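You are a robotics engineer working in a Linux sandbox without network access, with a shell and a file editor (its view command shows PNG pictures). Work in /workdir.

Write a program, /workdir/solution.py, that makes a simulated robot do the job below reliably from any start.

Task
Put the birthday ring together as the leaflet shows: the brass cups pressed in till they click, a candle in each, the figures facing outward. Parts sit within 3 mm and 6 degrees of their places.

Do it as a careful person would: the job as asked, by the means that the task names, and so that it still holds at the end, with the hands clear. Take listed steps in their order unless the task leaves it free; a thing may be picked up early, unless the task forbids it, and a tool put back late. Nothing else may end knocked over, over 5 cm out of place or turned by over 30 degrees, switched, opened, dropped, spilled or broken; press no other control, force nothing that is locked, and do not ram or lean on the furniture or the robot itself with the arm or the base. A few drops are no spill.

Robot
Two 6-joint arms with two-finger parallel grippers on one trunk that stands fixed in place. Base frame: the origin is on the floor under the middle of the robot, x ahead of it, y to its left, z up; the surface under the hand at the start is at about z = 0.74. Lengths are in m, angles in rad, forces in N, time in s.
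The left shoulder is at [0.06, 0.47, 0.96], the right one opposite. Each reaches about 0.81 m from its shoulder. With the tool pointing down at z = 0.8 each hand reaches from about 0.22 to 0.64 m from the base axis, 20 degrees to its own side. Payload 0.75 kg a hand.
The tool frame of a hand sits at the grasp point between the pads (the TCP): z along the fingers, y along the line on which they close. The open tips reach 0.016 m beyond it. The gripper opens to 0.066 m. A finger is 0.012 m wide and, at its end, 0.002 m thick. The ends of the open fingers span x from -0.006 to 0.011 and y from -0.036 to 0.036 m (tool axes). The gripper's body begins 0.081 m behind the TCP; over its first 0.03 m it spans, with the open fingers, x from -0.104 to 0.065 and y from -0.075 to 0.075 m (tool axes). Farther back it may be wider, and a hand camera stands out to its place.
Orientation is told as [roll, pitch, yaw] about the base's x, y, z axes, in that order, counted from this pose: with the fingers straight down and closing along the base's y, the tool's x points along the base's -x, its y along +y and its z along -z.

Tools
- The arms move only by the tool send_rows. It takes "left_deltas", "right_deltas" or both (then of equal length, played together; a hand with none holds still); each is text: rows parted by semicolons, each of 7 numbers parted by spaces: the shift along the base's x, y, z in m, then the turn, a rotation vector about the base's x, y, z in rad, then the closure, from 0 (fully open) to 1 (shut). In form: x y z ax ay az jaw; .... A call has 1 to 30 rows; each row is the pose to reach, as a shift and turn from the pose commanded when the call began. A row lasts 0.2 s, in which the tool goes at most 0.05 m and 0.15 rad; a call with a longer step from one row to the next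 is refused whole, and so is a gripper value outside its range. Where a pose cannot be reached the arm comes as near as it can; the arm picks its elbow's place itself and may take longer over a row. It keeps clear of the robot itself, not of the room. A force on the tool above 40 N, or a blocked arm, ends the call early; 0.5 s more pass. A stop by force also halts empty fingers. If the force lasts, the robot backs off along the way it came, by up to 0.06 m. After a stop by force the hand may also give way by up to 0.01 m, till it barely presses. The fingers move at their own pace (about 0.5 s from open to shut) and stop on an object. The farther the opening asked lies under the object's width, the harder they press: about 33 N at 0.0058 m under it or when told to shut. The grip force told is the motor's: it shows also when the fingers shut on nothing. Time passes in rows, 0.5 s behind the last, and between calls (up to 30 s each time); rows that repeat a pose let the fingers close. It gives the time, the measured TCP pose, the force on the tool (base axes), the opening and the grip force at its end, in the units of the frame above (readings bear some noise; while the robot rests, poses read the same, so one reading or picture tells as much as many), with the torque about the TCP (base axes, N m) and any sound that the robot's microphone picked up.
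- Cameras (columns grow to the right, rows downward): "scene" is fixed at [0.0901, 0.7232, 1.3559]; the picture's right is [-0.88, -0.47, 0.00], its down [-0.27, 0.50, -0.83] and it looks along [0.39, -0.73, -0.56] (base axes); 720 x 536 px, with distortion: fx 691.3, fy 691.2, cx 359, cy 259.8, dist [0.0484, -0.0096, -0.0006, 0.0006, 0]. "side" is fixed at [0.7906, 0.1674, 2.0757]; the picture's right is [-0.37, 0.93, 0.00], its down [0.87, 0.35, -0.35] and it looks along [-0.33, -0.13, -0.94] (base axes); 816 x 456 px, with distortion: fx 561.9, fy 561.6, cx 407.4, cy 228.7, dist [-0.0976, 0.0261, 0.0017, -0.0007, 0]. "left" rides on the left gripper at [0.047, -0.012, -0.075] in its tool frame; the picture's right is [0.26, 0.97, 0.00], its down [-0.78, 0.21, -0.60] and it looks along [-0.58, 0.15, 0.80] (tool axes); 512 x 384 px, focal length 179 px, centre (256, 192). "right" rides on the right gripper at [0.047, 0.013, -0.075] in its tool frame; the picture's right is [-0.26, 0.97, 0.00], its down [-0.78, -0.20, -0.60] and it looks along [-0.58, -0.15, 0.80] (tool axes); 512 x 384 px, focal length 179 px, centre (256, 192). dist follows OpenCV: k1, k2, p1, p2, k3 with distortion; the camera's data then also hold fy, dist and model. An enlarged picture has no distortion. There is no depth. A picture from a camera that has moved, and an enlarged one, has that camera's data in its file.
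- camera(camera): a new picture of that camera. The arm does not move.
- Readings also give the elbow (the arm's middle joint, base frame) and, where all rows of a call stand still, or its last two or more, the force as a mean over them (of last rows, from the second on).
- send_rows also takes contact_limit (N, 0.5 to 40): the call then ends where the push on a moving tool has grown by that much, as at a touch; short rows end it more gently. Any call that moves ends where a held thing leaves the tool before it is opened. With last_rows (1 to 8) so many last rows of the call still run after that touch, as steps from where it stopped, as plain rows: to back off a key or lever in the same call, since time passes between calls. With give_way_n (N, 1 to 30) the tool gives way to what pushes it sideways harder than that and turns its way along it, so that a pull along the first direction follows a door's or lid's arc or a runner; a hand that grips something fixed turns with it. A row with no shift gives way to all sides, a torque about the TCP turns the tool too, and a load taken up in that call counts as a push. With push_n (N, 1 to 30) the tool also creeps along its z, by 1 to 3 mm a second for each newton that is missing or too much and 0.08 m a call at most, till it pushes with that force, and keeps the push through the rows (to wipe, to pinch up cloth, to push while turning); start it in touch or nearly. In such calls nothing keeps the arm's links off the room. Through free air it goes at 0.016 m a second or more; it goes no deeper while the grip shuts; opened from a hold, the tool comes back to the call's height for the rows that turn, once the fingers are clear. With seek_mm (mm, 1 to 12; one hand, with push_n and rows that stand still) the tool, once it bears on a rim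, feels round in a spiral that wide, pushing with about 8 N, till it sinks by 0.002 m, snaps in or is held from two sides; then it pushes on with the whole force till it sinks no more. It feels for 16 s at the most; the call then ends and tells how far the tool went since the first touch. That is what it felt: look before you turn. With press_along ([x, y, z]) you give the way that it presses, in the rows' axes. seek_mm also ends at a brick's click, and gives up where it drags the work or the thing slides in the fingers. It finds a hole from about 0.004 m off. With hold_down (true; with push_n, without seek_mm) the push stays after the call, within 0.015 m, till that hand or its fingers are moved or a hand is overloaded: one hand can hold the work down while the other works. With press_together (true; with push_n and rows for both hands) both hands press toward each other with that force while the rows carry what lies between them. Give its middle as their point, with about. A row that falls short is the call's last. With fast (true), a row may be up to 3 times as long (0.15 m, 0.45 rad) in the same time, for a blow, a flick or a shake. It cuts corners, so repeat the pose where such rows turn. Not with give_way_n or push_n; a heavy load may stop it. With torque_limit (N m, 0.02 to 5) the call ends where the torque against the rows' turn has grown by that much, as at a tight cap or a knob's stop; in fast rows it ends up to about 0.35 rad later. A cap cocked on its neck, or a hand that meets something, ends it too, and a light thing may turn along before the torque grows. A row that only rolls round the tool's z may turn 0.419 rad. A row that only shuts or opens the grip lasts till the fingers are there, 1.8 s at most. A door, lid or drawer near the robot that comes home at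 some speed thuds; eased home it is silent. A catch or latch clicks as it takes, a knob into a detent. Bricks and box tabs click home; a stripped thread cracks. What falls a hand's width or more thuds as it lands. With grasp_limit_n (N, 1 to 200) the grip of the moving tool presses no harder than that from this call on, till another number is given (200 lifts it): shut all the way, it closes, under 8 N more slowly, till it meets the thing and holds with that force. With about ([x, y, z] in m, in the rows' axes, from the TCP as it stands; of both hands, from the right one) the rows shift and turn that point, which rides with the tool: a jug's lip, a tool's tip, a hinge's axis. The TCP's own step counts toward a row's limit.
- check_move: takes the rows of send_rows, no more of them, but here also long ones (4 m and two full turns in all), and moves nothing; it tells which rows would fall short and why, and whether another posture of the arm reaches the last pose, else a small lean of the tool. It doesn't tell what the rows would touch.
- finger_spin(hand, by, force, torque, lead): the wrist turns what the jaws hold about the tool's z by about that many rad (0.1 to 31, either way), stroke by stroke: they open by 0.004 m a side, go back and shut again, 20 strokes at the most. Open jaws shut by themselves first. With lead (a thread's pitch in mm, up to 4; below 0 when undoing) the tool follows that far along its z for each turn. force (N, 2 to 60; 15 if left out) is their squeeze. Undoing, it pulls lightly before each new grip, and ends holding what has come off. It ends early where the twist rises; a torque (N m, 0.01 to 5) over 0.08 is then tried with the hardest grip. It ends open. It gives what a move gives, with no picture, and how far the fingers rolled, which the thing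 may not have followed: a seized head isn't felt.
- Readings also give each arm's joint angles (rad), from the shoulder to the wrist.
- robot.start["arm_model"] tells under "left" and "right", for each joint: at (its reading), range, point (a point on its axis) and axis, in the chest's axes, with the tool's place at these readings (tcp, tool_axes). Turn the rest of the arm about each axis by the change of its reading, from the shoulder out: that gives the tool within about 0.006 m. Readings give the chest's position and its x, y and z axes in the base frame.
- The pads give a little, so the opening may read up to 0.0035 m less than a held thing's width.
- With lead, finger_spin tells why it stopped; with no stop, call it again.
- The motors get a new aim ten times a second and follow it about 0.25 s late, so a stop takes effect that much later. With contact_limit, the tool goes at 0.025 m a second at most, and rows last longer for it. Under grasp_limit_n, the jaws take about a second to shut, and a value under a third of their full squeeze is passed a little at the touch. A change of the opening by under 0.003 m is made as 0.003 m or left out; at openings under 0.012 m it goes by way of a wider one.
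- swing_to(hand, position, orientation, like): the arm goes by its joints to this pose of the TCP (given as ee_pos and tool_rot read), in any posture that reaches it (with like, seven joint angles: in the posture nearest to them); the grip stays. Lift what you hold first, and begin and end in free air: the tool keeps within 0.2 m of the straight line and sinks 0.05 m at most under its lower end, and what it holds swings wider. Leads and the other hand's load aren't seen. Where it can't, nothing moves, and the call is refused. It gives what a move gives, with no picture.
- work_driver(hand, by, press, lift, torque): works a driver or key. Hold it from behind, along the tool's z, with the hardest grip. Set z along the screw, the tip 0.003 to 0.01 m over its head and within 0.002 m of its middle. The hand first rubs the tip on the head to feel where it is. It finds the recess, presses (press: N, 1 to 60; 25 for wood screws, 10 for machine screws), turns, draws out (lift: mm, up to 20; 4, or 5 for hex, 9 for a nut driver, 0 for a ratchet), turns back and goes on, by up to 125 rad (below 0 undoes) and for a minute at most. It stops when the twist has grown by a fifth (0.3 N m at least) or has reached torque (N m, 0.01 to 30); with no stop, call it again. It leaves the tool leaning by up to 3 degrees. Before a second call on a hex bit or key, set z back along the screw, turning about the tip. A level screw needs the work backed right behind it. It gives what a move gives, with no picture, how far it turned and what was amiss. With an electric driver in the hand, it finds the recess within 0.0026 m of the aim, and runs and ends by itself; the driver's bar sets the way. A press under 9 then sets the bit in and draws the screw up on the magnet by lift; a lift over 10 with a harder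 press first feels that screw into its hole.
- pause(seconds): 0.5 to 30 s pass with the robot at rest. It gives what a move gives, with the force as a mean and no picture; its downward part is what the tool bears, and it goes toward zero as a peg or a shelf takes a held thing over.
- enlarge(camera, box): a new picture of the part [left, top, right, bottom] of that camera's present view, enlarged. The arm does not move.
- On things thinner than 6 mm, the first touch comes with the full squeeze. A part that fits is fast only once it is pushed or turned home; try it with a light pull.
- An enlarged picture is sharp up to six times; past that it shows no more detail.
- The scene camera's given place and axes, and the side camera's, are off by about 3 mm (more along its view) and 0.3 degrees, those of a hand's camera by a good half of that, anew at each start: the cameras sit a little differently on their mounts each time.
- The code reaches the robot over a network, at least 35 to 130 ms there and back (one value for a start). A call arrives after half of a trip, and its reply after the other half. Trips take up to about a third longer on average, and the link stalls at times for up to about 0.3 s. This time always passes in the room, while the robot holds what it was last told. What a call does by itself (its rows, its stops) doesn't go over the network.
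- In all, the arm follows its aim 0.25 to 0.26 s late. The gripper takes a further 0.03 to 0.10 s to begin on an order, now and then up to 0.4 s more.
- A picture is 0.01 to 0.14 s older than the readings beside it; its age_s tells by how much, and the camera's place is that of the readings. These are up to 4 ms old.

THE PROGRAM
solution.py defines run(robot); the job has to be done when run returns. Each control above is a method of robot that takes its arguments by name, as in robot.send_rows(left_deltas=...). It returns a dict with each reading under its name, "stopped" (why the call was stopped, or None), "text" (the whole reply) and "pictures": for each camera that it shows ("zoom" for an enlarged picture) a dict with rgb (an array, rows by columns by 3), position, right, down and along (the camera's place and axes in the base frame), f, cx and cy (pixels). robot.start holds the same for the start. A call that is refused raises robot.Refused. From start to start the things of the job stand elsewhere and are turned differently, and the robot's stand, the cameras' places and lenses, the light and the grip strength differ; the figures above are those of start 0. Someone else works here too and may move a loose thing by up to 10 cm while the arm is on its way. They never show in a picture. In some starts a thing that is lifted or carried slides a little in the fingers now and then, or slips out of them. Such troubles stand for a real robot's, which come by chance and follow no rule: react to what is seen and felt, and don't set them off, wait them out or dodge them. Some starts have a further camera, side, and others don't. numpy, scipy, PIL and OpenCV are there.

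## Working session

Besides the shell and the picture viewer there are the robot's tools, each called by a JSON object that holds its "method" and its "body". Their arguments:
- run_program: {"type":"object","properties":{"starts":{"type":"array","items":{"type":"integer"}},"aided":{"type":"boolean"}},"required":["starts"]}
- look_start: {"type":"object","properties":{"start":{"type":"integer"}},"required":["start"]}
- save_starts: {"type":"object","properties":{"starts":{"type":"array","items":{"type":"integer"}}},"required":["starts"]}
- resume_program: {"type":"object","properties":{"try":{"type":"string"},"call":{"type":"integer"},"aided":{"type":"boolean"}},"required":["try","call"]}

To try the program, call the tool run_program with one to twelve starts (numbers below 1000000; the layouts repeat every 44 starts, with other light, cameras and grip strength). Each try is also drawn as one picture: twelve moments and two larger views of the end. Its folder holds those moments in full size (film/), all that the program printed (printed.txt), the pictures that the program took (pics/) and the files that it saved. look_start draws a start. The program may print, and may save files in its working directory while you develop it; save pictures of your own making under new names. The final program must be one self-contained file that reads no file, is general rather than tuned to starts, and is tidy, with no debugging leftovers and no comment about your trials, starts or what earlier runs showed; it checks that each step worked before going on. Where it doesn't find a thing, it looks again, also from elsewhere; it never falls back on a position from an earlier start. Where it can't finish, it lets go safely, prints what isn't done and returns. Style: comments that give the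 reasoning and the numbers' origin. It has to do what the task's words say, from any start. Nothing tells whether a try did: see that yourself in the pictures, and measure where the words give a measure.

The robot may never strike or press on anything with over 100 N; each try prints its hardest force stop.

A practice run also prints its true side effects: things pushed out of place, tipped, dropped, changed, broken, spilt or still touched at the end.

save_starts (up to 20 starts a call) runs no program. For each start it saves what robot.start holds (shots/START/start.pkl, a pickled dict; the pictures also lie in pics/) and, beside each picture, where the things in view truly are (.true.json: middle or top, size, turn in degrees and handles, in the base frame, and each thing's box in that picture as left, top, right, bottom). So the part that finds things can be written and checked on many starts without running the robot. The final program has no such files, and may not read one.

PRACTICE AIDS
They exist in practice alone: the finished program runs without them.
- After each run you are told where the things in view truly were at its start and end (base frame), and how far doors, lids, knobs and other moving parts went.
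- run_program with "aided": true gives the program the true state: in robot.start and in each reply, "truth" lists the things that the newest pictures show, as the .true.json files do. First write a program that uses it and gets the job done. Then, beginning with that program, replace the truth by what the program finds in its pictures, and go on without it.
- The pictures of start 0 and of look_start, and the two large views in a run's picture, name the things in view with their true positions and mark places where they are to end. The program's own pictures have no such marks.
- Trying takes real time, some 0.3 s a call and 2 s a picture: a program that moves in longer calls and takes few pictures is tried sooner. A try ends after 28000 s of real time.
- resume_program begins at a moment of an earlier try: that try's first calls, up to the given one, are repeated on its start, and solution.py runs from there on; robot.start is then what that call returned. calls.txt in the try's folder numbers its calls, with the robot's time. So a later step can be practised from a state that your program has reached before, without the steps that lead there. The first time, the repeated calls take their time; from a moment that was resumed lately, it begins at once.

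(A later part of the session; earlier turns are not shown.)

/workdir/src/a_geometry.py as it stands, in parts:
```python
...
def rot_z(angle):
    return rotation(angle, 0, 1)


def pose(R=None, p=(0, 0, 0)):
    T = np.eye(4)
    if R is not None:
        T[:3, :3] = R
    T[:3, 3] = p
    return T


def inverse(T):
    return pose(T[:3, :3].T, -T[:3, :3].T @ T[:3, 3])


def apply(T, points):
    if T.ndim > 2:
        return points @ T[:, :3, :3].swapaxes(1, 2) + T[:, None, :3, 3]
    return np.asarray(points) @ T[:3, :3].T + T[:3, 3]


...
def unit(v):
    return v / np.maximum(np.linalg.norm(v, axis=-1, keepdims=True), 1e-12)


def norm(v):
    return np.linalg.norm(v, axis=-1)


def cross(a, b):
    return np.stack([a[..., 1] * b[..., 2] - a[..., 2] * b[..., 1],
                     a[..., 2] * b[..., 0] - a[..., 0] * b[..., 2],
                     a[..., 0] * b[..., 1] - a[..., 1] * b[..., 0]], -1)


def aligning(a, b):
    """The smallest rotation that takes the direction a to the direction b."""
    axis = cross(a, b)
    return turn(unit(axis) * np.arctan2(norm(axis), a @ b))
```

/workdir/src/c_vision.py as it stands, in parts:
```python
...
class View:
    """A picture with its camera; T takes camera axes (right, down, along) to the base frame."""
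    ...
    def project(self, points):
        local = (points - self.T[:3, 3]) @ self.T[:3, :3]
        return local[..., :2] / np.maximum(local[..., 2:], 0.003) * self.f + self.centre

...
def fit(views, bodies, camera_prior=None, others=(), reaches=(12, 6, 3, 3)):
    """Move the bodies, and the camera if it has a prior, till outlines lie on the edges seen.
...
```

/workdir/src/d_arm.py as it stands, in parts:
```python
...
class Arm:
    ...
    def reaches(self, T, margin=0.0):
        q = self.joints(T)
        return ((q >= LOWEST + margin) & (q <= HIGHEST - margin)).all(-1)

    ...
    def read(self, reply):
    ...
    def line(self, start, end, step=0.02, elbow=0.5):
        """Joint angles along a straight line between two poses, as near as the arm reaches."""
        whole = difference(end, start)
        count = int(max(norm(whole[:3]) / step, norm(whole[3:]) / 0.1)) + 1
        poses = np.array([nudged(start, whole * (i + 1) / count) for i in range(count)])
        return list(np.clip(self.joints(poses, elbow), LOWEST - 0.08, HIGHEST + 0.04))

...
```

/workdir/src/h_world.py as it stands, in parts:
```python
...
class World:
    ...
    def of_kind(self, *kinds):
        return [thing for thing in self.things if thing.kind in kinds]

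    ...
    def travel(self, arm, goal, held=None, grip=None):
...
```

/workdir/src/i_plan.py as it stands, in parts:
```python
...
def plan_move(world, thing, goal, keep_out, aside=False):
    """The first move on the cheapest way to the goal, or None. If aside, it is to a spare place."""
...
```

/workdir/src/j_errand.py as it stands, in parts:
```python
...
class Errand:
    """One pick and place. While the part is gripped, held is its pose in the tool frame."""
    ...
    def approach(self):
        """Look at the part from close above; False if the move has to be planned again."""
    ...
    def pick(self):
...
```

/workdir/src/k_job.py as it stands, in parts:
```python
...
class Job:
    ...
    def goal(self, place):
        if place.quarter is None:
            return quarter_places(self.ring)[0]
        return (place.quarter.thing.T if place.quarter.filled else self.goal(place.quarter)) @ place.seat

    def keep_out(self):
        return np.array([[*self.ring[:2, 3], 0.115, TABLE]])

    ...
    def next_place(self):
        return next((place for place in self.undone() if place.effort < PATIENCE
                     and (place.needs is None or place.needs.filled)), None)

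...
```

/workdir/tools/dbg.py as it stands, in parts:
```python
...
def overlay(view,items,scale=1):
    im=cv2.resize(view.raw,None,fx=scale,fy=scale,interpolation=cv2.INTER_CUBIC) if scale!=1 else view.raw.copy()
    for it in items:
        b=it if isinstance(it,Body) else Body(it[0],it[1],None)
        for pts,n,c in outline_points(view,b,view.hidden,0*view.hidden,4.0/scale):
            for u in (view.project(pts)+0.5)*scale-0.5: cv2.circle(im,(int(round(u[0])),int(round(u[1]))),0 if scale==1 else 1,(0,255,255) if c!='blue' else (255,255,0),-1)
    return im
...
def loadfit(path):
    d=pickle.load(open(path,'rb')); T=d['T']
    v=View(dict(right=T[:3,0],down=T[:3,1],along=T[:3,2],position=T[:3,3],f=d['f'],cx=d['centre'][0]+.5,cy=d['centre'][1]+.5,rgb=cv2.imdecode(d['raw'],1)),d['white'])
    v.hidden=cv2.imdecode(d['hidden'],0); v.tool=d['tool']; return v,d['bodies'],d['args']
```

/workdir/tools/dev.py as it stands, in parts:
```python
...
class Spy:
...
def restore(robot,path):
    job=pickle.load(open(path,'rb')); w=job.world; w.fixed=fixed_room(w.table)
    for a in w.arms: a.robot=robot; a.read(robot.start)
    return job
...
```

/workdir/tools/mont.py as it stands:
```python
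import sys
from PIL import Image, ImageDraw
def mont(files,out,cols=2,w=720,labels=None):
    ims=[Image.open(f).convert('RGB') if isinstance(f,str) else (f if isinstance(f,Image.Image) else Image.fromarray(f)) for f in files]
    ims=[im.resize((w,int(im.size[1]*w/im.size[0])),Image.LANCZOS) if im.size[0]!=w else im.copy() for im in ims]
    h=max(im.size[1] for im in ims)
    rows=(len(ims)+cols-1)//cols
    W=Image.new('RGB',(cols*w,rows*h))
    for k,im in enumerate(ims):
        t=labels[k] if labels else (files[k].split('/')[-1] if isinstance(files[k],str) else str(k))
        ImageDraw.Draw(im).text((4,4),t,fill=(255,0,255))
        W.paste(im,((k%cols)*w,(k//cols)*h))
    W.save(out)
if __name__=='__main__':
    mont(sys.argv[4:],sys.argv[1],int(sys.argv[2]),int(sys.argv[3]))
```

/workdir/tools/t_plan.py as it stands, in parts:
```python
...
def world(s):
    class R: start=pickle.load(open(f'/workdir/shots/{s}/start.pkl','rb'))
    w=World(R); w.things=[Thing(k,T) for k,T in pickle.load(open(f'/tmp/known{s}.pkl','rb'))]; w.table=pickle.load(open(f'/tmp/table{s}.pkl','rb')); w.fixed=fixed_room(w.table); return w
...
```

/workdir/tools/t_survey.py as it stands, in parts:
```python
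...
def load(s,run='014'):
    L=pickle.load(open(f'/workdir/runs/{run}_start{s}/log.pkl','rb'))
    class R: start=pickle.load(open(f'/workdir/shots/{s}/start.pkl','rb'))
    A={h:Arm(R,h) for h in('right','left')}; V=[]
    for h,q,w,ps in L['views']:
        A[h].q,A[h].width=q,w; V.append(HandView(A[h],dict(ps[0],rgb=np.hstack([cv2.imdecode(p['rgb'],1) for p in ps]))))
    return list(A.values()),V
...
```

```bash
cd /workdir; for s in 0 1 2 3 4 5; do echo "== $s: $(grep -c STEP runs/026_start$s/log.txt) steps $(grep END runs/026_start$s/log.txt | cut -c1-40)"; grep -E 'PRINT|>>.*(stopped|thud)' runs/026_start$s/log.txt | cut -c1-130 | uniq -c | head -14; done
```

```text
== 0: 32 steps END 781 t 1282.4 cpu 84 []
      1     >> 78 send_rows stopped in row 2 (left hand): the force on the tool passed its limit at 50 N (the readings are from after the 
      1 PRINT Looking again, since the left arm was stopped: stopped in row 2 (left hand): the force on the tool passed its limit at 50 N 
      1     >> 102 send_rows stopped in row 2 (left hand): the force on the tool passed its limit at 41 N (the readings are from after the
      1 PRINT Looking again, since the left arm was stopped: stopped in row 2 (left hand): the force on the tool passed its limit at 41 N 
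      1     >> 127 send_rows stopped in row 1 (left hand): the force on the tool passed its limit at 40 N (the readings are from after the
      1 PRINT Looking again, since no hand can bring the cup to its place.
      2 PRINT Looking again, since the candle cannot be reached by the fingers.
      1 PRINT Looking again, since the candle does not go in.
      1 PRINT Looking again, since the candle cannot be reached by the fingers.
== 1: 25 steps END 513 t 776.9 cpu 44 []
== 2: 32 steps END 822 t 1174.7 cpu 53 []
      1 PRINT Looking again, since the cup is not where it was.
      4 PRINT Looking again, since the candle does not go in.
== 3: 58 steps END 2558 t 4303.0 cpu 256 ['the green qu
      1 PRINT Looking again, since the cup is not where it was.
      1 PRINT Looking again, since the red quarter is not where it was.
      1 PRINT Looking again, since the blue quarter is not where it was.
      2 PRINT Looking again, since the green quarter cannot be made out in the fingers.
      1     >> 737 send_rows heard: thud, thud, thud, thud
      1     >> 737 send_rows stopped in row 8 (left hand): the held thing left the tool; the commanded pose is now the measured one
      6 PRINT Looking again, since no green is to be seen.
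      1 PRINT Looking again, since the candle is not to be seen in its place.
      2 PRINT Looking again, since the green quarter is not where it was.
      1 PRINT Looking again, since the candle is not where it was.
      7 PRINT Looking again, since the green quarter is not where it was.
      1 PRINT Looking again, since the candle is not to be seen in its place.
      1 PRINT Looking again, since the candle does not go in.
      1 PRINT Looking again, since the candle is not where it was.
== 4: 42 steps END 1017 t 1513.2 cpu 71 []
      6 PRINT Looking again, since the blue quarter is not where it was.
      1 PRINT Looking again, since the yellow quarter cannot be made out in the fingers.
      1 PRINT Looking again, since the cup does not go in.
      1 PRINT Looking again, since the candle is not where it was.
== 5: 60 steps END 2206 t 3735.9 cpu 254 ['the blue qua
      1 PRINT Looking again, since the candle does not go in.
      1 PRINT Looking again, since the candle is not where it was.
      1 PRINT Looking again, since the green quarter cannot be made out in the fingers.
      1 PRINT Looking again, since the green quarter cannot be reached by the fingers.
      6 PRINT Looking again, since the green quarter cannot be made out in the fingers.
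      2 PRINT Looking again, since the green quarter is not where it was.
      2 PRINT Looking again, since the red quarter is not where it was.
      1 PRINT Looking again, since the candle is not to be seen in its place.
     10 PRINT Looking again, since the green quarter is not where it was.
      1 PRINT Looking again, since the candle is not to be seen in its place.
      1 PRINT Looking again, since the candle is not where it was.
      1 PRINT Looking again, since the green quarter is not where it was.
      2 PRINT Looking again, since the candle is not where it was.
      1 PRINT Looking again, since no hand can bring the candle to its place.
```

View /workdir/runs/026_start3/film.png

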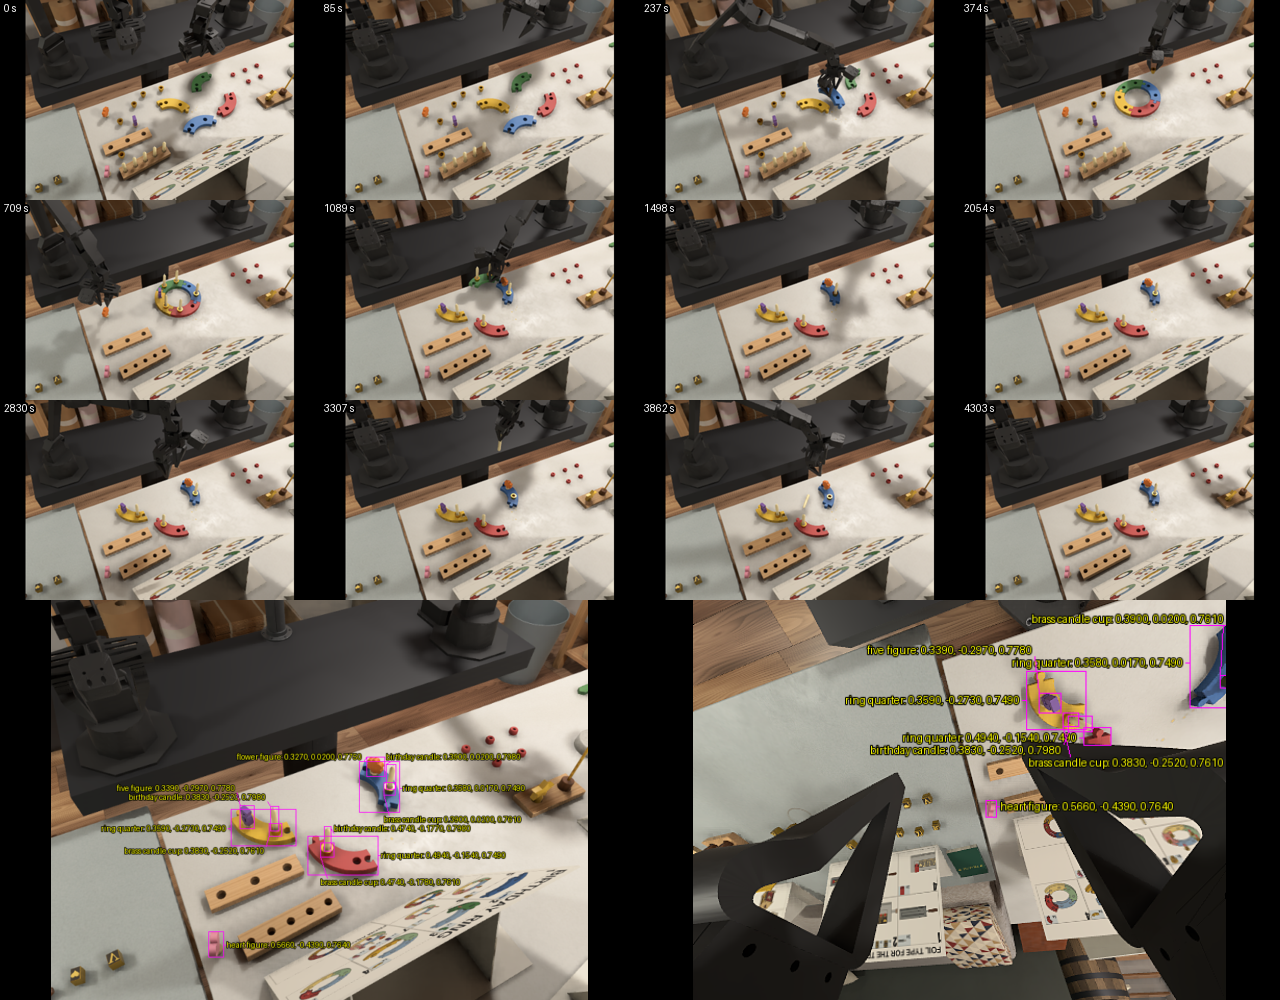

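```bash
cd /workdir; n=$(grep -n 'red quarter is not where' runs/026_start3/log.txt | head -1 | cut -d: -f1); sed -n "$((n-22)),$((n+22))p" runs/026_start3/log.txt | cut -c1-190; echo ......; n=$(grep -n 'thud' runs/026_start3/log.txt | head -1 | cut -d: -f1); sed -n "$((n-12)),$((n+2))p" runs/026_start3/log.txt | cut -c1-190
```

```text
  pick flower right lean -8 w 12.0 final True [ 317.5 -367.6] -> [327.5  25.8] elbow 2.43 1.11 
   fit o95 flower 0.99/166 [-2.1 -0.7 -0.  -0.1 -0.2 28.6]
   fit o96 flower 0.95/91 [  0.5  -0.8  -0.  -16.  -11.4   2.6]
  picked w 10.9 held off [ -0.5  -0.3   0.8   4.5 -19.   -3.2]
   fit o97 flower 0.82/68 [-0.   0.1 -0.1  0.4  2.5 -1. ]
   fit o98 blue 0.96/115 [ -0.2   0.8   0.    0.   -0.  -23.1]
   dip 6 calls [-0.1 -0.2 -1.1  1.2  0.8  6.8] F [-3.9, -4.8, 5.6]
   sink 2 calls, to seat 8.9 went [  1.1  -0.1 -10.3   0.4  -0.9  -1.9] F [10.5, 16.6, 12.8]
   fit o99 blue 0.99/95 [ 1.9  0.8  0.   0.1 -0.   7.5] flower 0.97/108 [-0.4 -0.1 -1.1 -4.2  5.9  3. ]
  misfit a flower in the blue quarter 2.3 mm 1.3 deg
STEP call 481 t 740 a heart in the red quarter ring [359.2 -48.4] -1
  pick heart right lean 16 w 12.0 final True [ 564.7 -438.1] -> [436.6 -16.3] elbow 1.65 0.94 
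   fit o100 heart 0.96/161 [-0.9 -1.6  0.   0.2 -0.2  4. ]
   fit o101 heart 1.00/75 [-0.1  0.2 -0.2  3.4  6.4  2.6]
  picked w 10.9 held off [-0.6 -0.2  0.2  1.3 -7.3 -2.4]
   fit o102 heart 0.98/56 [0.  0.2 0.2 2.3 1.7 0.7]
   fit o103 red 0.99/101 [-0.2 -1.2  0.   0.1  0.   5.4]
   dip 4 calls [ -1.3  -2.2  -1.8  50.1 -30.    2.4] F [-9.6, -14.3, 4.2]
   sink 1 calls, to seat 8.2 went [-0.7 -0.8 -0.8 11.7 -8.5  3.4] F [20.1, 27.2, -4.0]
   fit o104 heart 0.98/55 [-0.1  0.6  0.2 14.8  3.5 -0.4]
   fit o105 red 0.04/84 [-0.1 -0.1  0.  -0.  -0.  -8.5]
   fit o106 red 0.05/86 [-2.2  0.2  0.   0.   0.  -3. ]
PRINT Looking again, since the red quarter is not where it was.
GIVE UP holds True w 10.9
   dip 2 calls [-1.1  0.5 -2.4  0.4  4.   3.6] F [1.4, -0.7, 5.2]
   sink 3 calls, to seat 12.6 went [  2.6  -0.2 -13.1  -6.1  -8.5   1.1] F [-3.8, -0.2, 14.6]
FIND AGAIN red quarter call 509
   find blue 3 [63 40 0.356,0.010]
   find green 3 [63 56 0.253,-0.056]
   find yellow 3 [77 43 0.323,-0.153] [47 15 0.391,-0.158]
   find red 3 [68 61 0.415,-0.083]
   find blue 6 [65 57 0.345,0.012] [46 19 0.402,-0.028]
   find green 6 [88 62 0.252,-0.058] [51 27 0.294,0.004]
   find yellow 6 [76 50 0.321,-0.153] [46 19 0.259,-0.108]
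   find red 6 [76 65 0.414,-0.060]
   find blue 18 [80 62 0.333,0.012]
   find green 18 [81 78 0.252,-0.060] [50 40 0.283,-0.003]
   find yellow 18 [79 71 0.322,-0.153] [47 36 0.266,-0.114]
   find red 18 [81 81 0.415,-0.084] [48 37 0.377,-0.143]
   find heart 18 [99 71 0.567,-0.436] [90 16 0.576,-0.424 L]
SURVEY heart 0.567,-0.436 y160
  misfit the green quarter 9.6 mm 4.5 deg
  misfit the yellow quarter 0.9 mm 4.4 deg
  misfit the red quarter 1.1 mm 2.7 deg
STEP call 597 t 954 the green quarter ring [331.6 -69.9] -1
......
   fit o142 green 0.24/233 [  1.6   3.1  -4.1 125.2 -62.    2.3]
PRINT Looking again, since the green quarter cannot be made out in the fingers.
GIVE UP holds True w 44.5
   dip 9 calls [ 0.3  0.4 -3.2  4.4 -7.2 -0.7] F [-3.7, 7.6, 5.6]
   sink 3 calls, to seat 11.8 went [  2.1   0.  -14.   -5.5  -1.1   1.8] F [-7.7, 15.9, 15.7]
STEP call 730 t 1191 the green quarter ring [357.5 -50.8] 0
  pick green left lean -16 w 44.0 final True [248.8 -67.8] -> [275.5 -51.1] elbow 1.36 1.39 
   fit o143 green 0.71/188 [ 2.5 -0.4  0.   0.  -0.1 17.2]
   fit o144 green 0.37/238 [ 0.2  0.7 -0.8 12.3 -6.3  6.2]
   fit o145 green 0.47/253 [  1.5   4.1   1.1  -9.6  -0.9 -15.9]
PRINT Looking again, since the green quarter cannot be made out in the fingers.
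GIVE UP holds True w 44.1
    >> 737 send_rows heard: thud, thud, thud, thud
    >> 737 send_rows stopped in row 8 (left hand): the held thing left the tool; the commanded pose is now the measured one
GIVE UP holds False w 0.0
```

```bash
cd /workdir; n=$(grep -n 'green quarter cannot be made' runs/026_start5/log.txt | head -1 | cut -d: -f1); sed -n "$((n-62)),$((n))p" runs/026_start5/log.txt | cut -c1-170
```

```text
  pick candle right lean -32 w 12.0 final True [ 576.  -201.4] -> [379.6 123.4] elbow 1.52 0.88 
   fit o93 candle 0.93/108 [ 1.8 -0.2  0.4 -3.3  9.2 -2.5]
   fit o94 candle 0.96/110 [-1.9 -0.3  0.3 -2.2 31.3 -0.8]
  picked w 10.4 held off [  0.3   0.6  -1.  -10.7  28.7   7.2]
   fit o95 candle 0.78/85 [-0.3 -0.5  0.5 -9.  10.7 -0.4]
   fit o96 candle 0.79/84 [-0.6 -0.8  1.  -7.4  8.9 -0.2]
   fit o97 red 1.00/48 [-0.3  1.1  0.   0.  -0.1  1.8]
   dip 9 calls [ 0.8  2.4  4.3 22.5 -3.1 -4.4] F [-8.8, -18.3, 7.1]
   sink 1 calls, to seat 16.3 went [0.2 0.4 0.1 2.8 0.2 1.9] F [-10.0, -23.4, 9.7]
   fit o98 candle 0.72/82 [-0.4 -0.4 -0.1 -6.6  6.8  0.1]
   fit o99 candle 0.71/83 [ -0.4  -0.4  -0.2 -14.4  12.6   0. ]
   fit o100 red 0.96/45 [ 0.8  0.4  0.   0.  -0.   0.9]
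   dip 2 calls [ 1.4  0.6  3.9  6.  -4.2 -0.6] F [-1.0, -1.6, 9.0]
   sink 1 calls, to seat 15.9 went [ 0.7  1.9  0.1 11.5 -4.3 -0.5] F [0.4, 4.3, 9.5]
   fit o101 candle 0.76/82 [ 0.2  0.  -0.1  1.1 -3.5  0. ]
   fit o102 candle 0.77/82 [ 0.3  0.1 -0.2  3.9 -5.2  0.1]
   fit o103 red 1.00/44 [ 0.5  1.3  0.   0.  -0.   2.6]
   dip 2 calls [ 0.4  2.2  3.5  9.6  0.  -0.2] F [-1.7, -2.8, 8.5]
   sink 1 calls, to seat 15.5 went [ 0.7  1.3 -0.1  2.1 -2.2 -0.5] F [-12.1, -25.7, 10.1]
   fit o104 candle 0.73/84 [ 0.  -0.2  0.2 -8.7  3.5 -0. ]
   fit o105 candle 0.71/84 [  0.1  -0.2   0.1 -18.2  11.2  -0.2]
   fit o106 red 1.00/47 [ 1.2  2.4  0.   0.  -0.  -0.8]
   dip 4 calls [-0.2  0.2  2.3 -1.6  4.5 -5.8] F [-3.7, -6.2, 7.1]
   sink 1 calls, to seat 14.3 went [ 0.5  0.8 -0.3  1.7 -1.  -0. ] F [-11.9, -25.8, 8.6]
   fit o107 candle 0.73/84 [ 0.  -0.2  0.1 -7.3  1.8  0.1]
   fit o108 candle 0.71/84 [  0.1  -0.1  -0.1 -13.1   7.8  -0.2]
   fit o109 red 0.96/50 [ 0.9  2.1  0.   0.1 -0.1 -3.1]
   dip 3 calls [ 0.2  1.2  4.   7.2  2.1 -3.3] F [-10.4, -24.3, 6.6]
   sink 1 calls, to seat 16.0 went [ 0.2  1.2  0.1  4.6 -2.   0.2] F [-8.8, -18.6, 9.9]
PRINT Looking again, since the candle does not go in.
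GIVE UP holds True w 10.4
   dip 4 calls [1.7 1.  1.8 5.2 1.7 1.8] F [-3.0, 0.1, 7.5]
   sink 1 calls, to seat 16.8 went [ 1.4  0.4 -0.1  2.9 -7.6 -0.9] F [-15.2, -8.6, 11.6]
  misfit the green quarter 3.3 mm 1.1 deg
  misfit the yellow quarter 4.2 mm 0.4 deg
  misfit the red quarter 1.5 mm 2.5 deg
STEP call 522 t 755 a candle in the red quarter ring [351.8  52.9] 89
  pick candle right lean -40 w 12.0 final True [ 578.1 -201.6] -> [382.8 130.7] elbow 1.16 1.02 
   fit o110 candle 0.04/110 [-0.9  0.   0.  -0.  -0.7 -0. ]
   fit o111 candle 0.03/108 [-11.2   3.6   0.   -0.5  -0.2  -0.2]
PRINT Looking again, since the candle is not where it was.
GIVE UP holds False w 26.4
FIND AGAIN candle call 526
   find candle 3 [86 55 0.569,-0.199 L] [75 42 0.563,-0.211 L] [70 38 0.531,-0.230 L] [52 38 0.480,-0.268 L] [66 17 0.520,-0.379] [64 9 0.501,-0.369]
   find candle 6 [86 45 0.569,-0.199 L] [83 42 0.519,-0.239 L] [61 39 0.551,-0.217 L] [59 35 0.569,-0.370] [55 34 0.537,-0.224 L] [47 6 0.560,-0.399]
   find blue 18 [91 71 0.268,0.062] [57 48 0.290,-0.003]
   find green 18 [88 90 0.350,-0.026] [51 28 0.283,0.005]
   find yellow 18 [94 98 0.434,0.056] [60 36 0.403,-0.005]
   find red 18 [92 96 0.353,0.138] [52 33 0.420,0.104]
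   find five 18 [99 79 0.652,-0.208] [68 34 0.640,-0.204 L]
   find flower 18 [98 96 0.530,0.220]
   find heart 18 [98 84 0.310,-0.218]
   find candle 18 [84 61 0.274,0.089] [87 57 0.570,-0.202 L] [85 52 0.506,-0.235 L] [69 40 0.764,-0.537 L] [89 30 0.730,-0.524 L] [61 38 0.760,-0.535 L]
SURVEY five 0.652,-0.208 y63; flower 0.530,0.220 y70; heart 0.310,-0.218 y147; candle 0.274,0.089
  misfit the green quarter 7.2 mm 7.0 deg
  misfit the yellow quarter 0.4 mm 2.8 deg
  misfit the red quarter 0.9 mm 2.4 deg
STEP call 608 t 896 the green quarter ring [349.7  53. ] 84
  pick green right lean 0 w 44.0 final False [349.8 -26.3] -> [ 350. -130.] elbow 1.26 1.55 
   fit o112 green 0.99/170 [ 0.9  0.7  0.  -0.1  0.   1. ]
   fit o113 green 0.50/286 [ 0.4 -0.6 -0.3  2.4 11.7 -8.8]
   fit o114 green 0.50/286 [ 0.8 -0.6 -0.3  4.7 14.2 -5. ]
PRINT Looking again, since the green quarter cannot be made out in the fingers.
```

```bash
cd /workdir; rm -f /tmp/m.png; python tools/mont.py /tmp/m.png 3 600 runs/026_start3/o10[2-5]*.jpg runs/026_start3/o14[35]*.jpg runs/026_start5/o09[47]*.jpg runs/026_start5/o108*.jpg && echo ok
```

```text
ok
```

View /tmp/m.png

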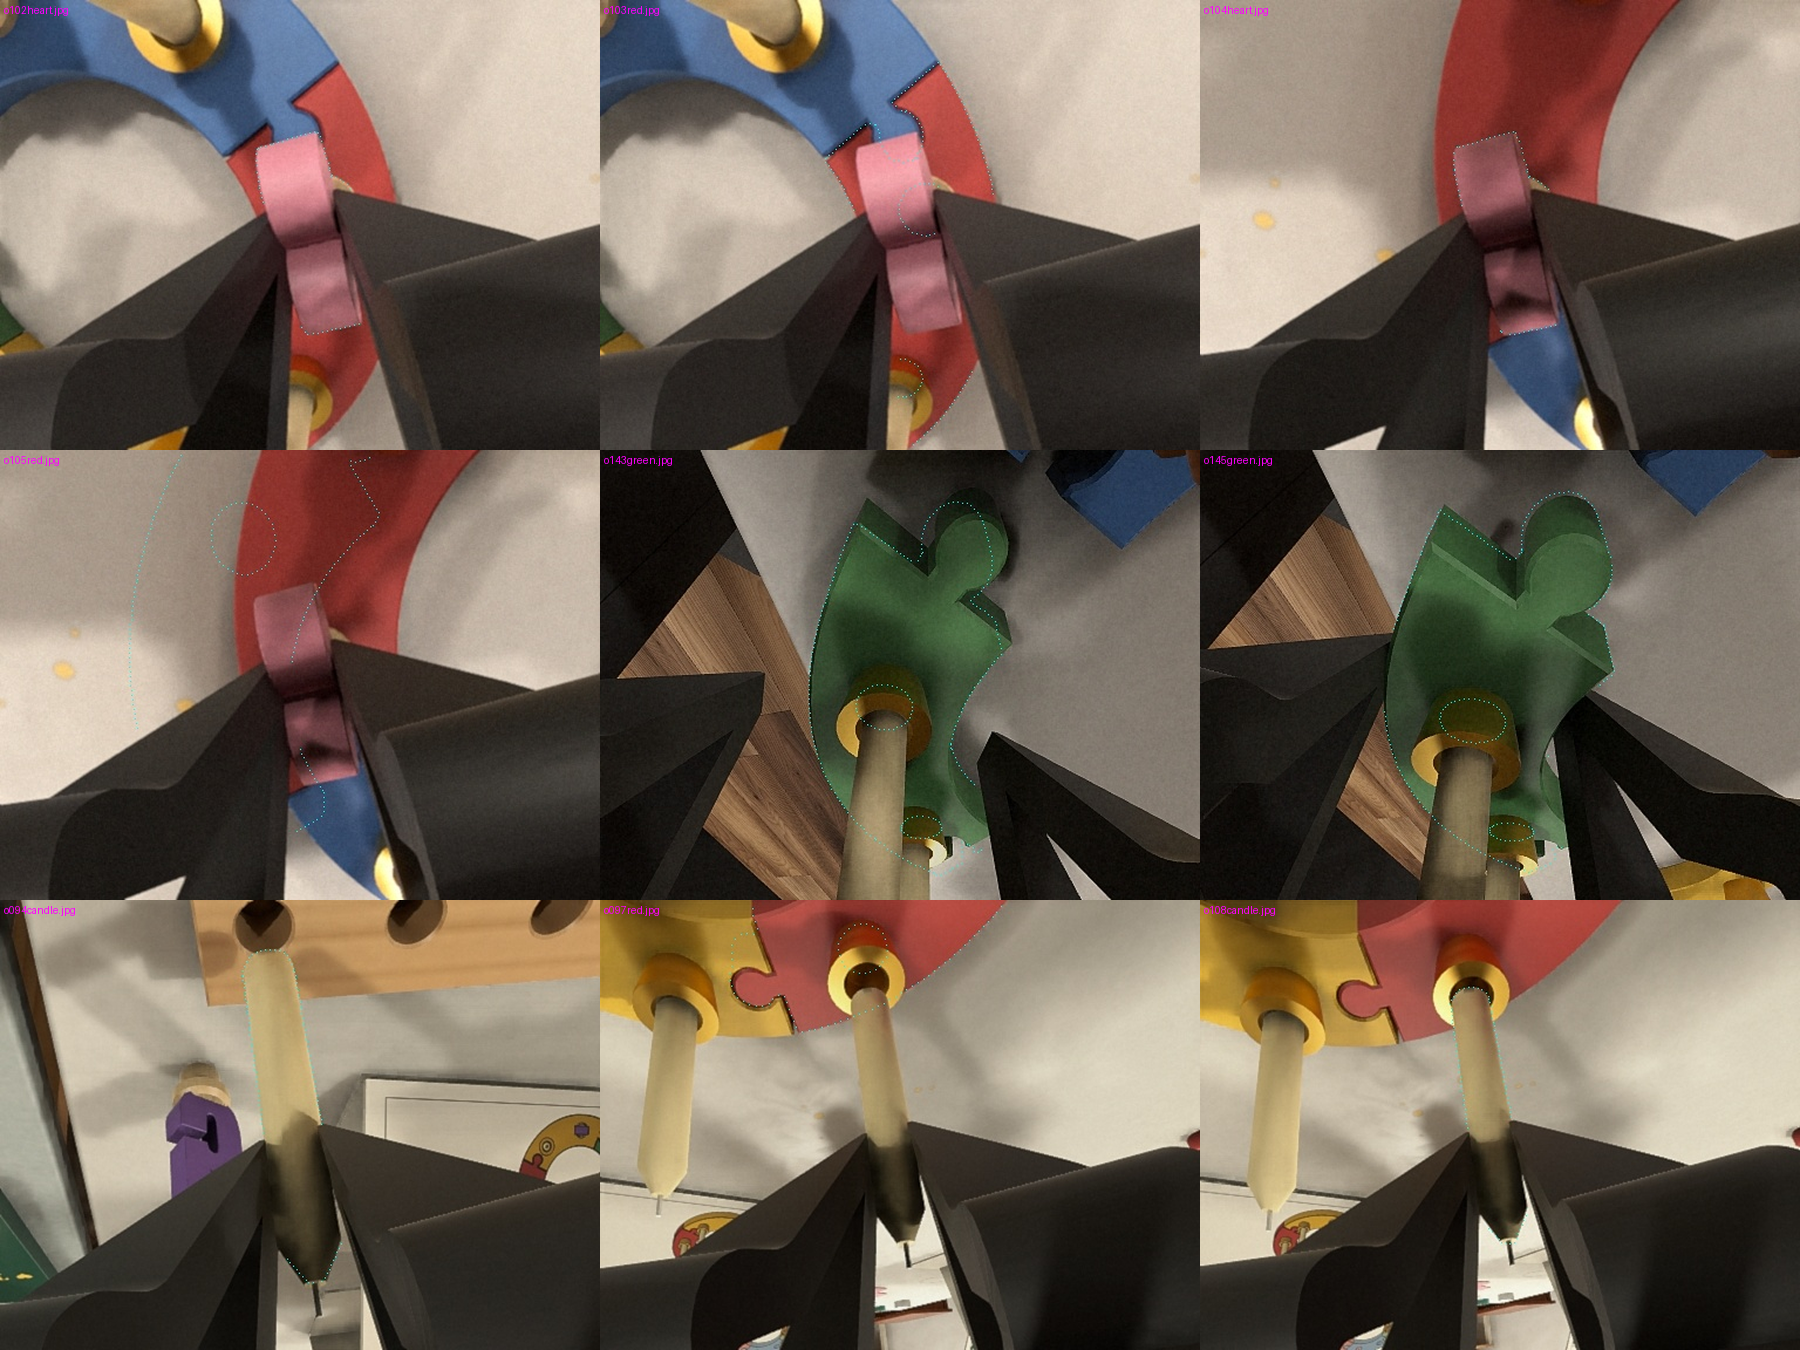

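```bash
cd /workdir; cat > /tmp/t.py <<'E'
import sys; sys.path[:0]=['/workdir/src','/workdir/tools']
from dbg import *
from k_job import *
import re
# rectify in-hand candle pictures onto the plane through the axis facing the camera
ims=[]
for run,ns in (('026_start5',None),('026_start2',None),('026_start1',None)):
    L=open(f'runs/{run}/log.txt').read().split('\n'); got=0
    for i,l in enumerate(L):
        if 'picked w 10' in l and 'candle' in L[i-1] and got<2:
            n=int(re.findall(r'o(\d+)',L[i-1])[0]); v,bs,args=loadfit(f'runs/{run}/v{n:03d}.pkl'); fit([v],bs,*args); b=bs[0]
            eye=apply(inverse(b.T),v.T[:3,3]); 
            if eye[2]>0.115: continue
            got+=1
            im=overlay(v,[b],4); c=(v.project(apply(b.T,[0,0,0.004]))*4).astype(int); c2=(v.project(apply(b.T,[0,0,0.072]))*4).astype(int)
            def crop(c): return cv2.getRectSubPix(im,(300,360),(float(c[0]),float(c[1])))
            ims.append(np.vstack([crop(c),crop(c2)])); print(run,n,eye*1000)
cv2.imwrite('/tmp/m.png',np.hstack(ims)[...,::-1])
E
rm -f /tmp/m.png; python /tmp/t.py
```

```text
026_start5 62 [-83.44  10.54  96.36]
026_start5 74 [-77.39  10.1  108.83]
026_start2 91 [-78.89  13.99 110.11]
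026_start2 103 [-78.83  14.06 107.82]
```

View /tmp/m.png

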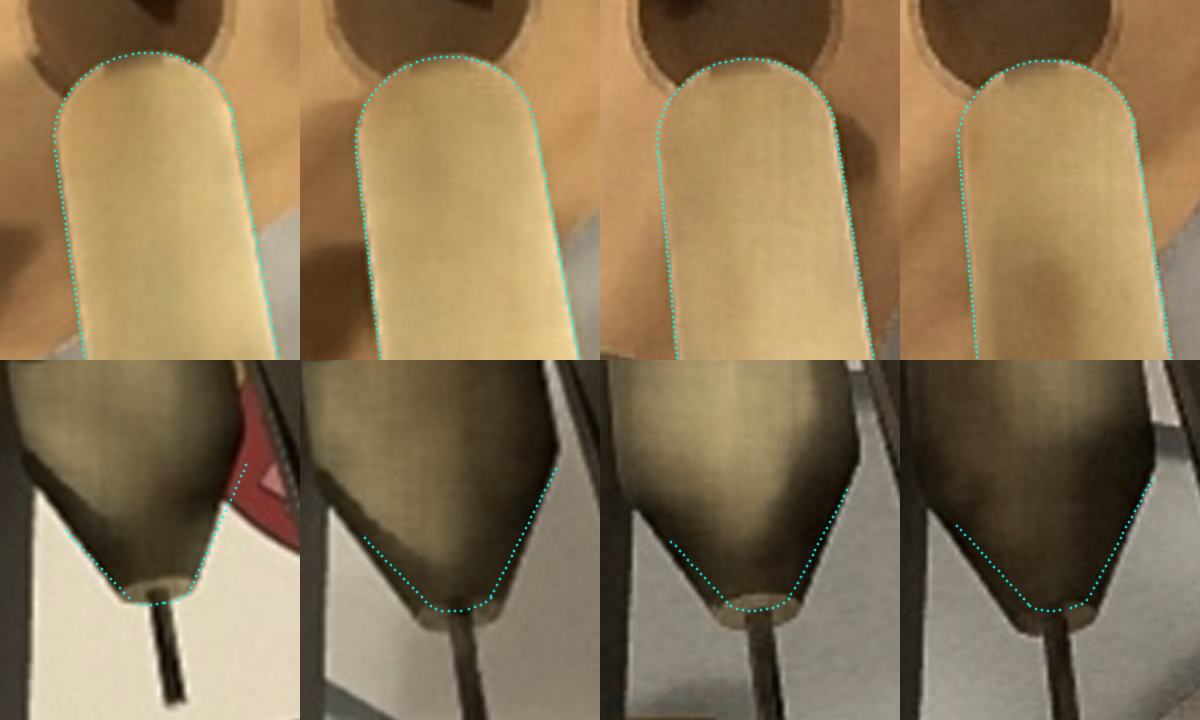

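```bash
cd /workdir; grep STEP runs/026_start1/log.txt | grep -m1 candle; n=$(grep STEP runs/026_start1/log.txt | grep -m1 candle | awk '{print $3}'); cat > solution.py <<E
import sys; sys.path[:0]=['/workdir/tools']
import dev, pickle
from dev import *
def run(robot):
    robot=dev.ROBOT[0]=Spy(robot); job=restore(robot,'/workdir/runs/026_start1/j$n.pkl'); w=job.world
    place=job.next_place(); thing=sorted(w.of_kind('candle'),key=lambda t:-t.T[1,3])[0]
    e=Errand(w,thing,plan_move(w,thing,job.goal(place),job.keep_out())); e.approach(); e.pick(); a=e.arm
    p=robot.camera(camera='scene')['pictures']['scene']; cam=np.array(p['position']); out=[]
    for at in ((0.36,0.0,0.93),(0.38,-0.04,0.95)):
        s=unit(np.array(at)-cam); axis=unit(UP-s*(s@UP))
        R=aligning(UP,axis)@(a.T@e.held)[:3,:3]; R=aligning(R[:,2],axis)@R
        best=None
        for sp in np.arange(0,360,15)*DEG:
            T=pose(R@rot_z(sp),at)@inverse(e.held)
            if a.reaches(T,0.05) and (best is None or abs(T[:3,0]@s)>abs(best[:3,0]@s)): best=T
        w.travel(a,best,thing,e.held); C=a.T@e.held
        v=View(p,np.ones(3,np.float32)); u=v.project(apply(C,[0,0,.035])).astype(int)
        z=robot.enlarge(camera='scene',box=[int(u[0]-72),int(u[1]-54),int(u[0]+72),int(u[1]+54)])['pictures']['zoom']
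        out.append((z,C)); cv2.imwrite(f'side{len(out)}.png',z['rgb'][...,::-1])
    pickle.dump(out,open('side.pkl','wb'))
E
```

```text
STEP call 352 t 539 a candle in the blue quarter ring [356.5 -88.5] -150
```

{"method": "resume_program", "body": {"try": "026_start1", "call": 352}}

```text
start 1: the program crashed; ended at 551 s after 8 calls; force stops 0; side effects: wj candle is still touched; picture: runs/027_start1/film.png
truly, at the start (base frame, m): ring quarter middle [0.323, 0.025, 0.749], turned 86.0 degrees; ring quarter middle [0.508, 0.037, 0.749], turned -90.0 degrees; ring quarter middle [0.325, 0.204, 0.749], turned -84.0 degrees; ring quarter middle [0.52, 0.188, 0.749], turned -169.0 degrees; birthday candle middle [0.575, -0.204, 0.785], turned 180.0 degrees; birthday candle middle [0.575, -0.243, 0.785], turned 180.0 degrees; birthday candle middle [0.575, -0.282, 0.785], turned 180.0 degrees; birthday candle middle [0.575, -0.321, 0.785], turned 180.0 degrees; birthday candle middle [0.575, -0.36, 0.785], turned 180.0 degrees; heart figure middle [0.364, -0.174, 0.764], turned 70.0 degrees; flower figure middle [0.348, -0.241, 0.768], turned 80.0 degrees; five figure middle [0.386, -0.116, 0.771], turned 49.0 degrees; brass candle cup middle [0.255, -0.01, 0.752], turned 93.0 degrees; brass candle cup middle [0.505, -0.137, 0.752], turned -15.0 degrees; brass candle cup middle [0.444, 0.007, 0.752], turned -172.0 degrees; brass candle cup middle [0.717, -0.355, 0.752], turned 82.0 degrees
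truly, at the end (base frame, m): ring quarter middle [0.394, -0.152, 0.749], turned -149.0 degrees; ring quarter middle [0.421, -0.05, 0.749], turned -60.0 degrees; ring quarter middle [0.32, -0.025, 0.749], turned 31.0 degrees; ring quarter middle [0.293, -0.127, 0.749], turned 120.0 degrees; birthday candle middle [0.574, -0.206, 0.814], turned 180.0 degrees; birthday candle middle [0.575, -0.243, 0.785], turned 180.0 degrees; birthday candle middle [0.575, -0.282, 0.785], turned 180.0 degrees; birthday candle middle [0.575, -0.321, 0.785], turned 180.0 degrees; birthday candle middle [0.575, -0.36, 0.785], turned 180.0 degrees; heart figure middle [0.275, -0.236, 0.764], turned 45.0 degrees; flower figure middle [0.348, -0.241, 0.768], turned 80.0 degrees; five figure middle [0.276, 0.096, 0.771], turned 90.0 degrees; brass candle cup middle [0.407, -0.022, 0.761], turned 7.0 degrees; brass candle cup middle [0.369, -0.171, 0.761], turned -12.0 degrees; brass candle cup middle [0.439, -0.076, 0.761], turned 110.0 degrees; brass candle cup middle [0.276, -0.101, 0.761], turned -56.0 degrees
Traceback (most recent call last):
  File "solution.py", line 16, in run
    w.travel(a,best,thing,e.held); C=a.T@e.held
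    ~~~~~~~~^^^^^^^^^^^^^^^^^^^^^
  File "/workdir/src/h_world.py", line 235, in travel
    if arm.follow(self.route(arm, goal, held, grip)):
                  ~~~~~~~~~~^^^^^^^^^^^^^^^^^^^^^^^
  File "/workdir/src/h_world.py", line 223, in route
    level = min(start[2, 3], goal[2, 3]) + rise
                             ~~~~^^^^^^
TypeError: 'NoneType' object is not subscriptable
```

```bash
cd /workdir; python - <<'E'
import sys,pickle; sys.path[:0]=['/workdir/src']
from k_job import *
st=pickle.load(open('shots/1/start.pkl','rb')); p=st['pictures']['scene']; print(p['position'],p['along'])
E
sed -i 's/((0.36,0.0,0.93),(0.38,-0.04,0.95))/((0.36,-0.1,0.90),(0.38,-0.14,0.88))/; s/s=unit(np.array(at)-cam); axis=unit(UP-s\*(s@UP))/s=unit(np.array(at)-cam); axis=unit(UP-0.6*s*(s@UP))/; s/if a.reaches(T,0.05)/if a.reaches(T)/' solution.py
```

```text
[ 0.9155 -0.6279  1.4276] [-0.4781  0.5762 -0.6629]
```

```bash
cd /workdir; python - <<'E'
import sys,pickle; sys.path[:0]=['/workdir/src']
from k_job import *
job=pickle.load(open('runs/026_start1/j352.pkl','rb')); a=job.world.arms[0]
cam=np.array([0.9155,-0.6279,1.4276])
for lean in (0,-8,-16,8):
  g=[g for g in GRIPS['candle'] if g.lean==lean][0]; held=inverse(g.T)
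  for at in ((0.36,-0.1,0.90),(0.38,-0.14,0.88),(0.4,-0.2,0.9)):
    s=unit(np.array(at)-cam); axis=unit(UP-0.6*s*(s@UP)); R=aligning(UP,axis)
    print(lean,at,sum(bool(a.reaches(pose(R@rot_z(sp),at)@g.T)) for sp in np.arange(0,360,15)*DEG))
E
grep -m1 -A1 'pick candle' runs/027_start1/log.txt
```

```text
0 (0.36, -0.1, 0.9) 23
0 (0.38, -0.14, 0.88) 23
0 (0.4, -0.2, 0.9) 23
-8 (0.36, -0.1, 0.9) 23
-8 (0.38, -0.14, 0.88) 23
-8 (0.4, -0.2, 0.9) 23
-16 (0.36, -0.1, 0.9) 23
-16 (0.38, -0.14, 0.88) 23
-16 (0.4, -0.2, 0.9) 22
8 (0.36, -0.1, 0.9) 23
8 (0.38, -0.14, 0.88) 23
8 (0.4, -0.2, 0.9) 23
  pick candle right lean 8 w 12.0 final True [ 574.4 -201.7] -> [ 367.5 -169.7] elbow 0.94 1.59 
   fit o1 candle 1.00/64 [-0.6  0.2  0.2  9.2 -4.7  1.2]
```

{"method": "resume_program", "body": {"try": "026_start1", "call": 352}}

```text
start 1: the program ran to its end; ended at 562 s after 13 calls; force stops 0; side effects: wj candle is still touched; picture: runs/028_start1/film.png
truly, at the start (base frame, m): ring quarter middle [0.323, 0.025, 0.749], turned 86.0 degrees; ring quarter middle [0.508, 0.037, 0.749], turned -90.0 degrees; ring quarter middle [0.325, 0.204, 0.749], turned -84.0 degrees; ring quarter middle [0.52, 0.188, 0.749], turned -169.0 degrees; birthday candle middle [0.575, -0.204, 0.785], turned 180.0 degrees; birthday candle middle [0.575, -0.243, 0.785], turned 180.0 degrees; birthday candle middle [0.575, -0.282, 0.785], turned 180.0 degrees; birthday candle middle [0.575, -0.321, 0.785], turned 180.0 degrees; birthday candle middle [0.575, -0.36, 0.785], turned 180.0 degrees; heart figure middle [0.364, -0.174, 0.764], turned 70.0 degrees; flower figure middle [0.348, -0.241, 0.768], turned 80.0 degrees; five figure middle [0.386, -0.116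, 0.771], turned 49.0 degrees; brass candle cup middle [0.255, -0.01, 0.752], turned 93.0 degrees; brass candle cup middle [0.505, -0.137, 0.752], turned -15.0 degrees; brass candle cup middle [0.444, 0.007, 0.752], turned -172.0 degrees; brass candle cup middle [0.717, -0.355, 0.752], turned 82.0 degrees
truly, at the end (base frame, m): ring quarter middle [0.394, -0.152, 0.749], turned -149.0 degrees; ring quarter middle [0.421, -0.05, 0.749], turned -60.0 degrees; ring quarter middle [0.32, -0.025, 0.749], turned 31.0 degrees; ring quarter middle [0.293, -0.127, 0.749], turned 120.0 degrees; birthday candle middle [0.37, -0.135, 0.917], turned 60.0 degrees; birthday candle middle [0.575, -0.243, 0.785], turned 180.0 degrees; birthday candle middle [0.575, -0.282, 0.785], turned 180.0 degrees; birthday candle middle [0.575, -0.321, 0.785], turned 180.0 degrees; birthday candle middle [0.575, -0.36, 0.785], turned 180.0 degrees; heart figure middle [0.275, -0.236, 0.764], turned 45.0 degrees; flower figure middle [0.348, -0.241, 0.768], turned 80.0 degrees; five figure middle [0.276, 0.096, 0.771], turned 90.0 degrees; brass candle cup middle [0.407, -0.022, 0.761], turned 7.0 degrees; brass candle cup middle [0.369, -0.171, 0.761], turned -12.0 degrees; brass candle cup middle [0.439, -0.076, 0.761], turned 110.0 degrees; brass candle cup middle [0.276, -0.101, 0.761], turned -56.0 degrees
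```

```bash
cd /workdir; cat > /tmp/t.py <<'E'
import sys; sys.path[:0]=['/workdir/src','/workdir/tools']
from dbg import *
ims=[]
for z,C in pickle.load(open('runs/028_start1/side.pkl','rb')):
    v=View(z,np.ones(3,np.float32)); s=unit(C[:3,3]-v.T[:3,3]); ax=C[:3,2]; r=unit(cross(s,ax))
    print(z['rgb'].shape,v.f,np.degrees(np.arccos(abs(s@ax))),norm(C[:3,3]-v.T[:3,3]))
    U,Z=np.meshgrid(np.arange(-25,25,.1),np.arange(95,-15,-.1))
    P=C[:3,3]+(U[...,None]*r+Z[...,None]*ax)*MM
    im=cv2.remap(v.raw,v.project(P).astype(np.float32),None,cv2.INTER_CUBIC)
    for k in range(-10,95,5): cv2.line(im,(0,950-10*k),(30 if k%10==0 else 15,950-10*k),(0,255,255),1)
    ims.append(im)
cv2.imwrite('/tmp/m.png',np.hstack(ims)[...,::-1])
E
rm -f /tmp/m.png; python /tmp/t.py
```

```text
(540, 720, 3) 2667.1 74.22096402691614 0.930282018421231
(540, 720, 3) 2666.1 72.89120652332734 0.9083968640628368
```

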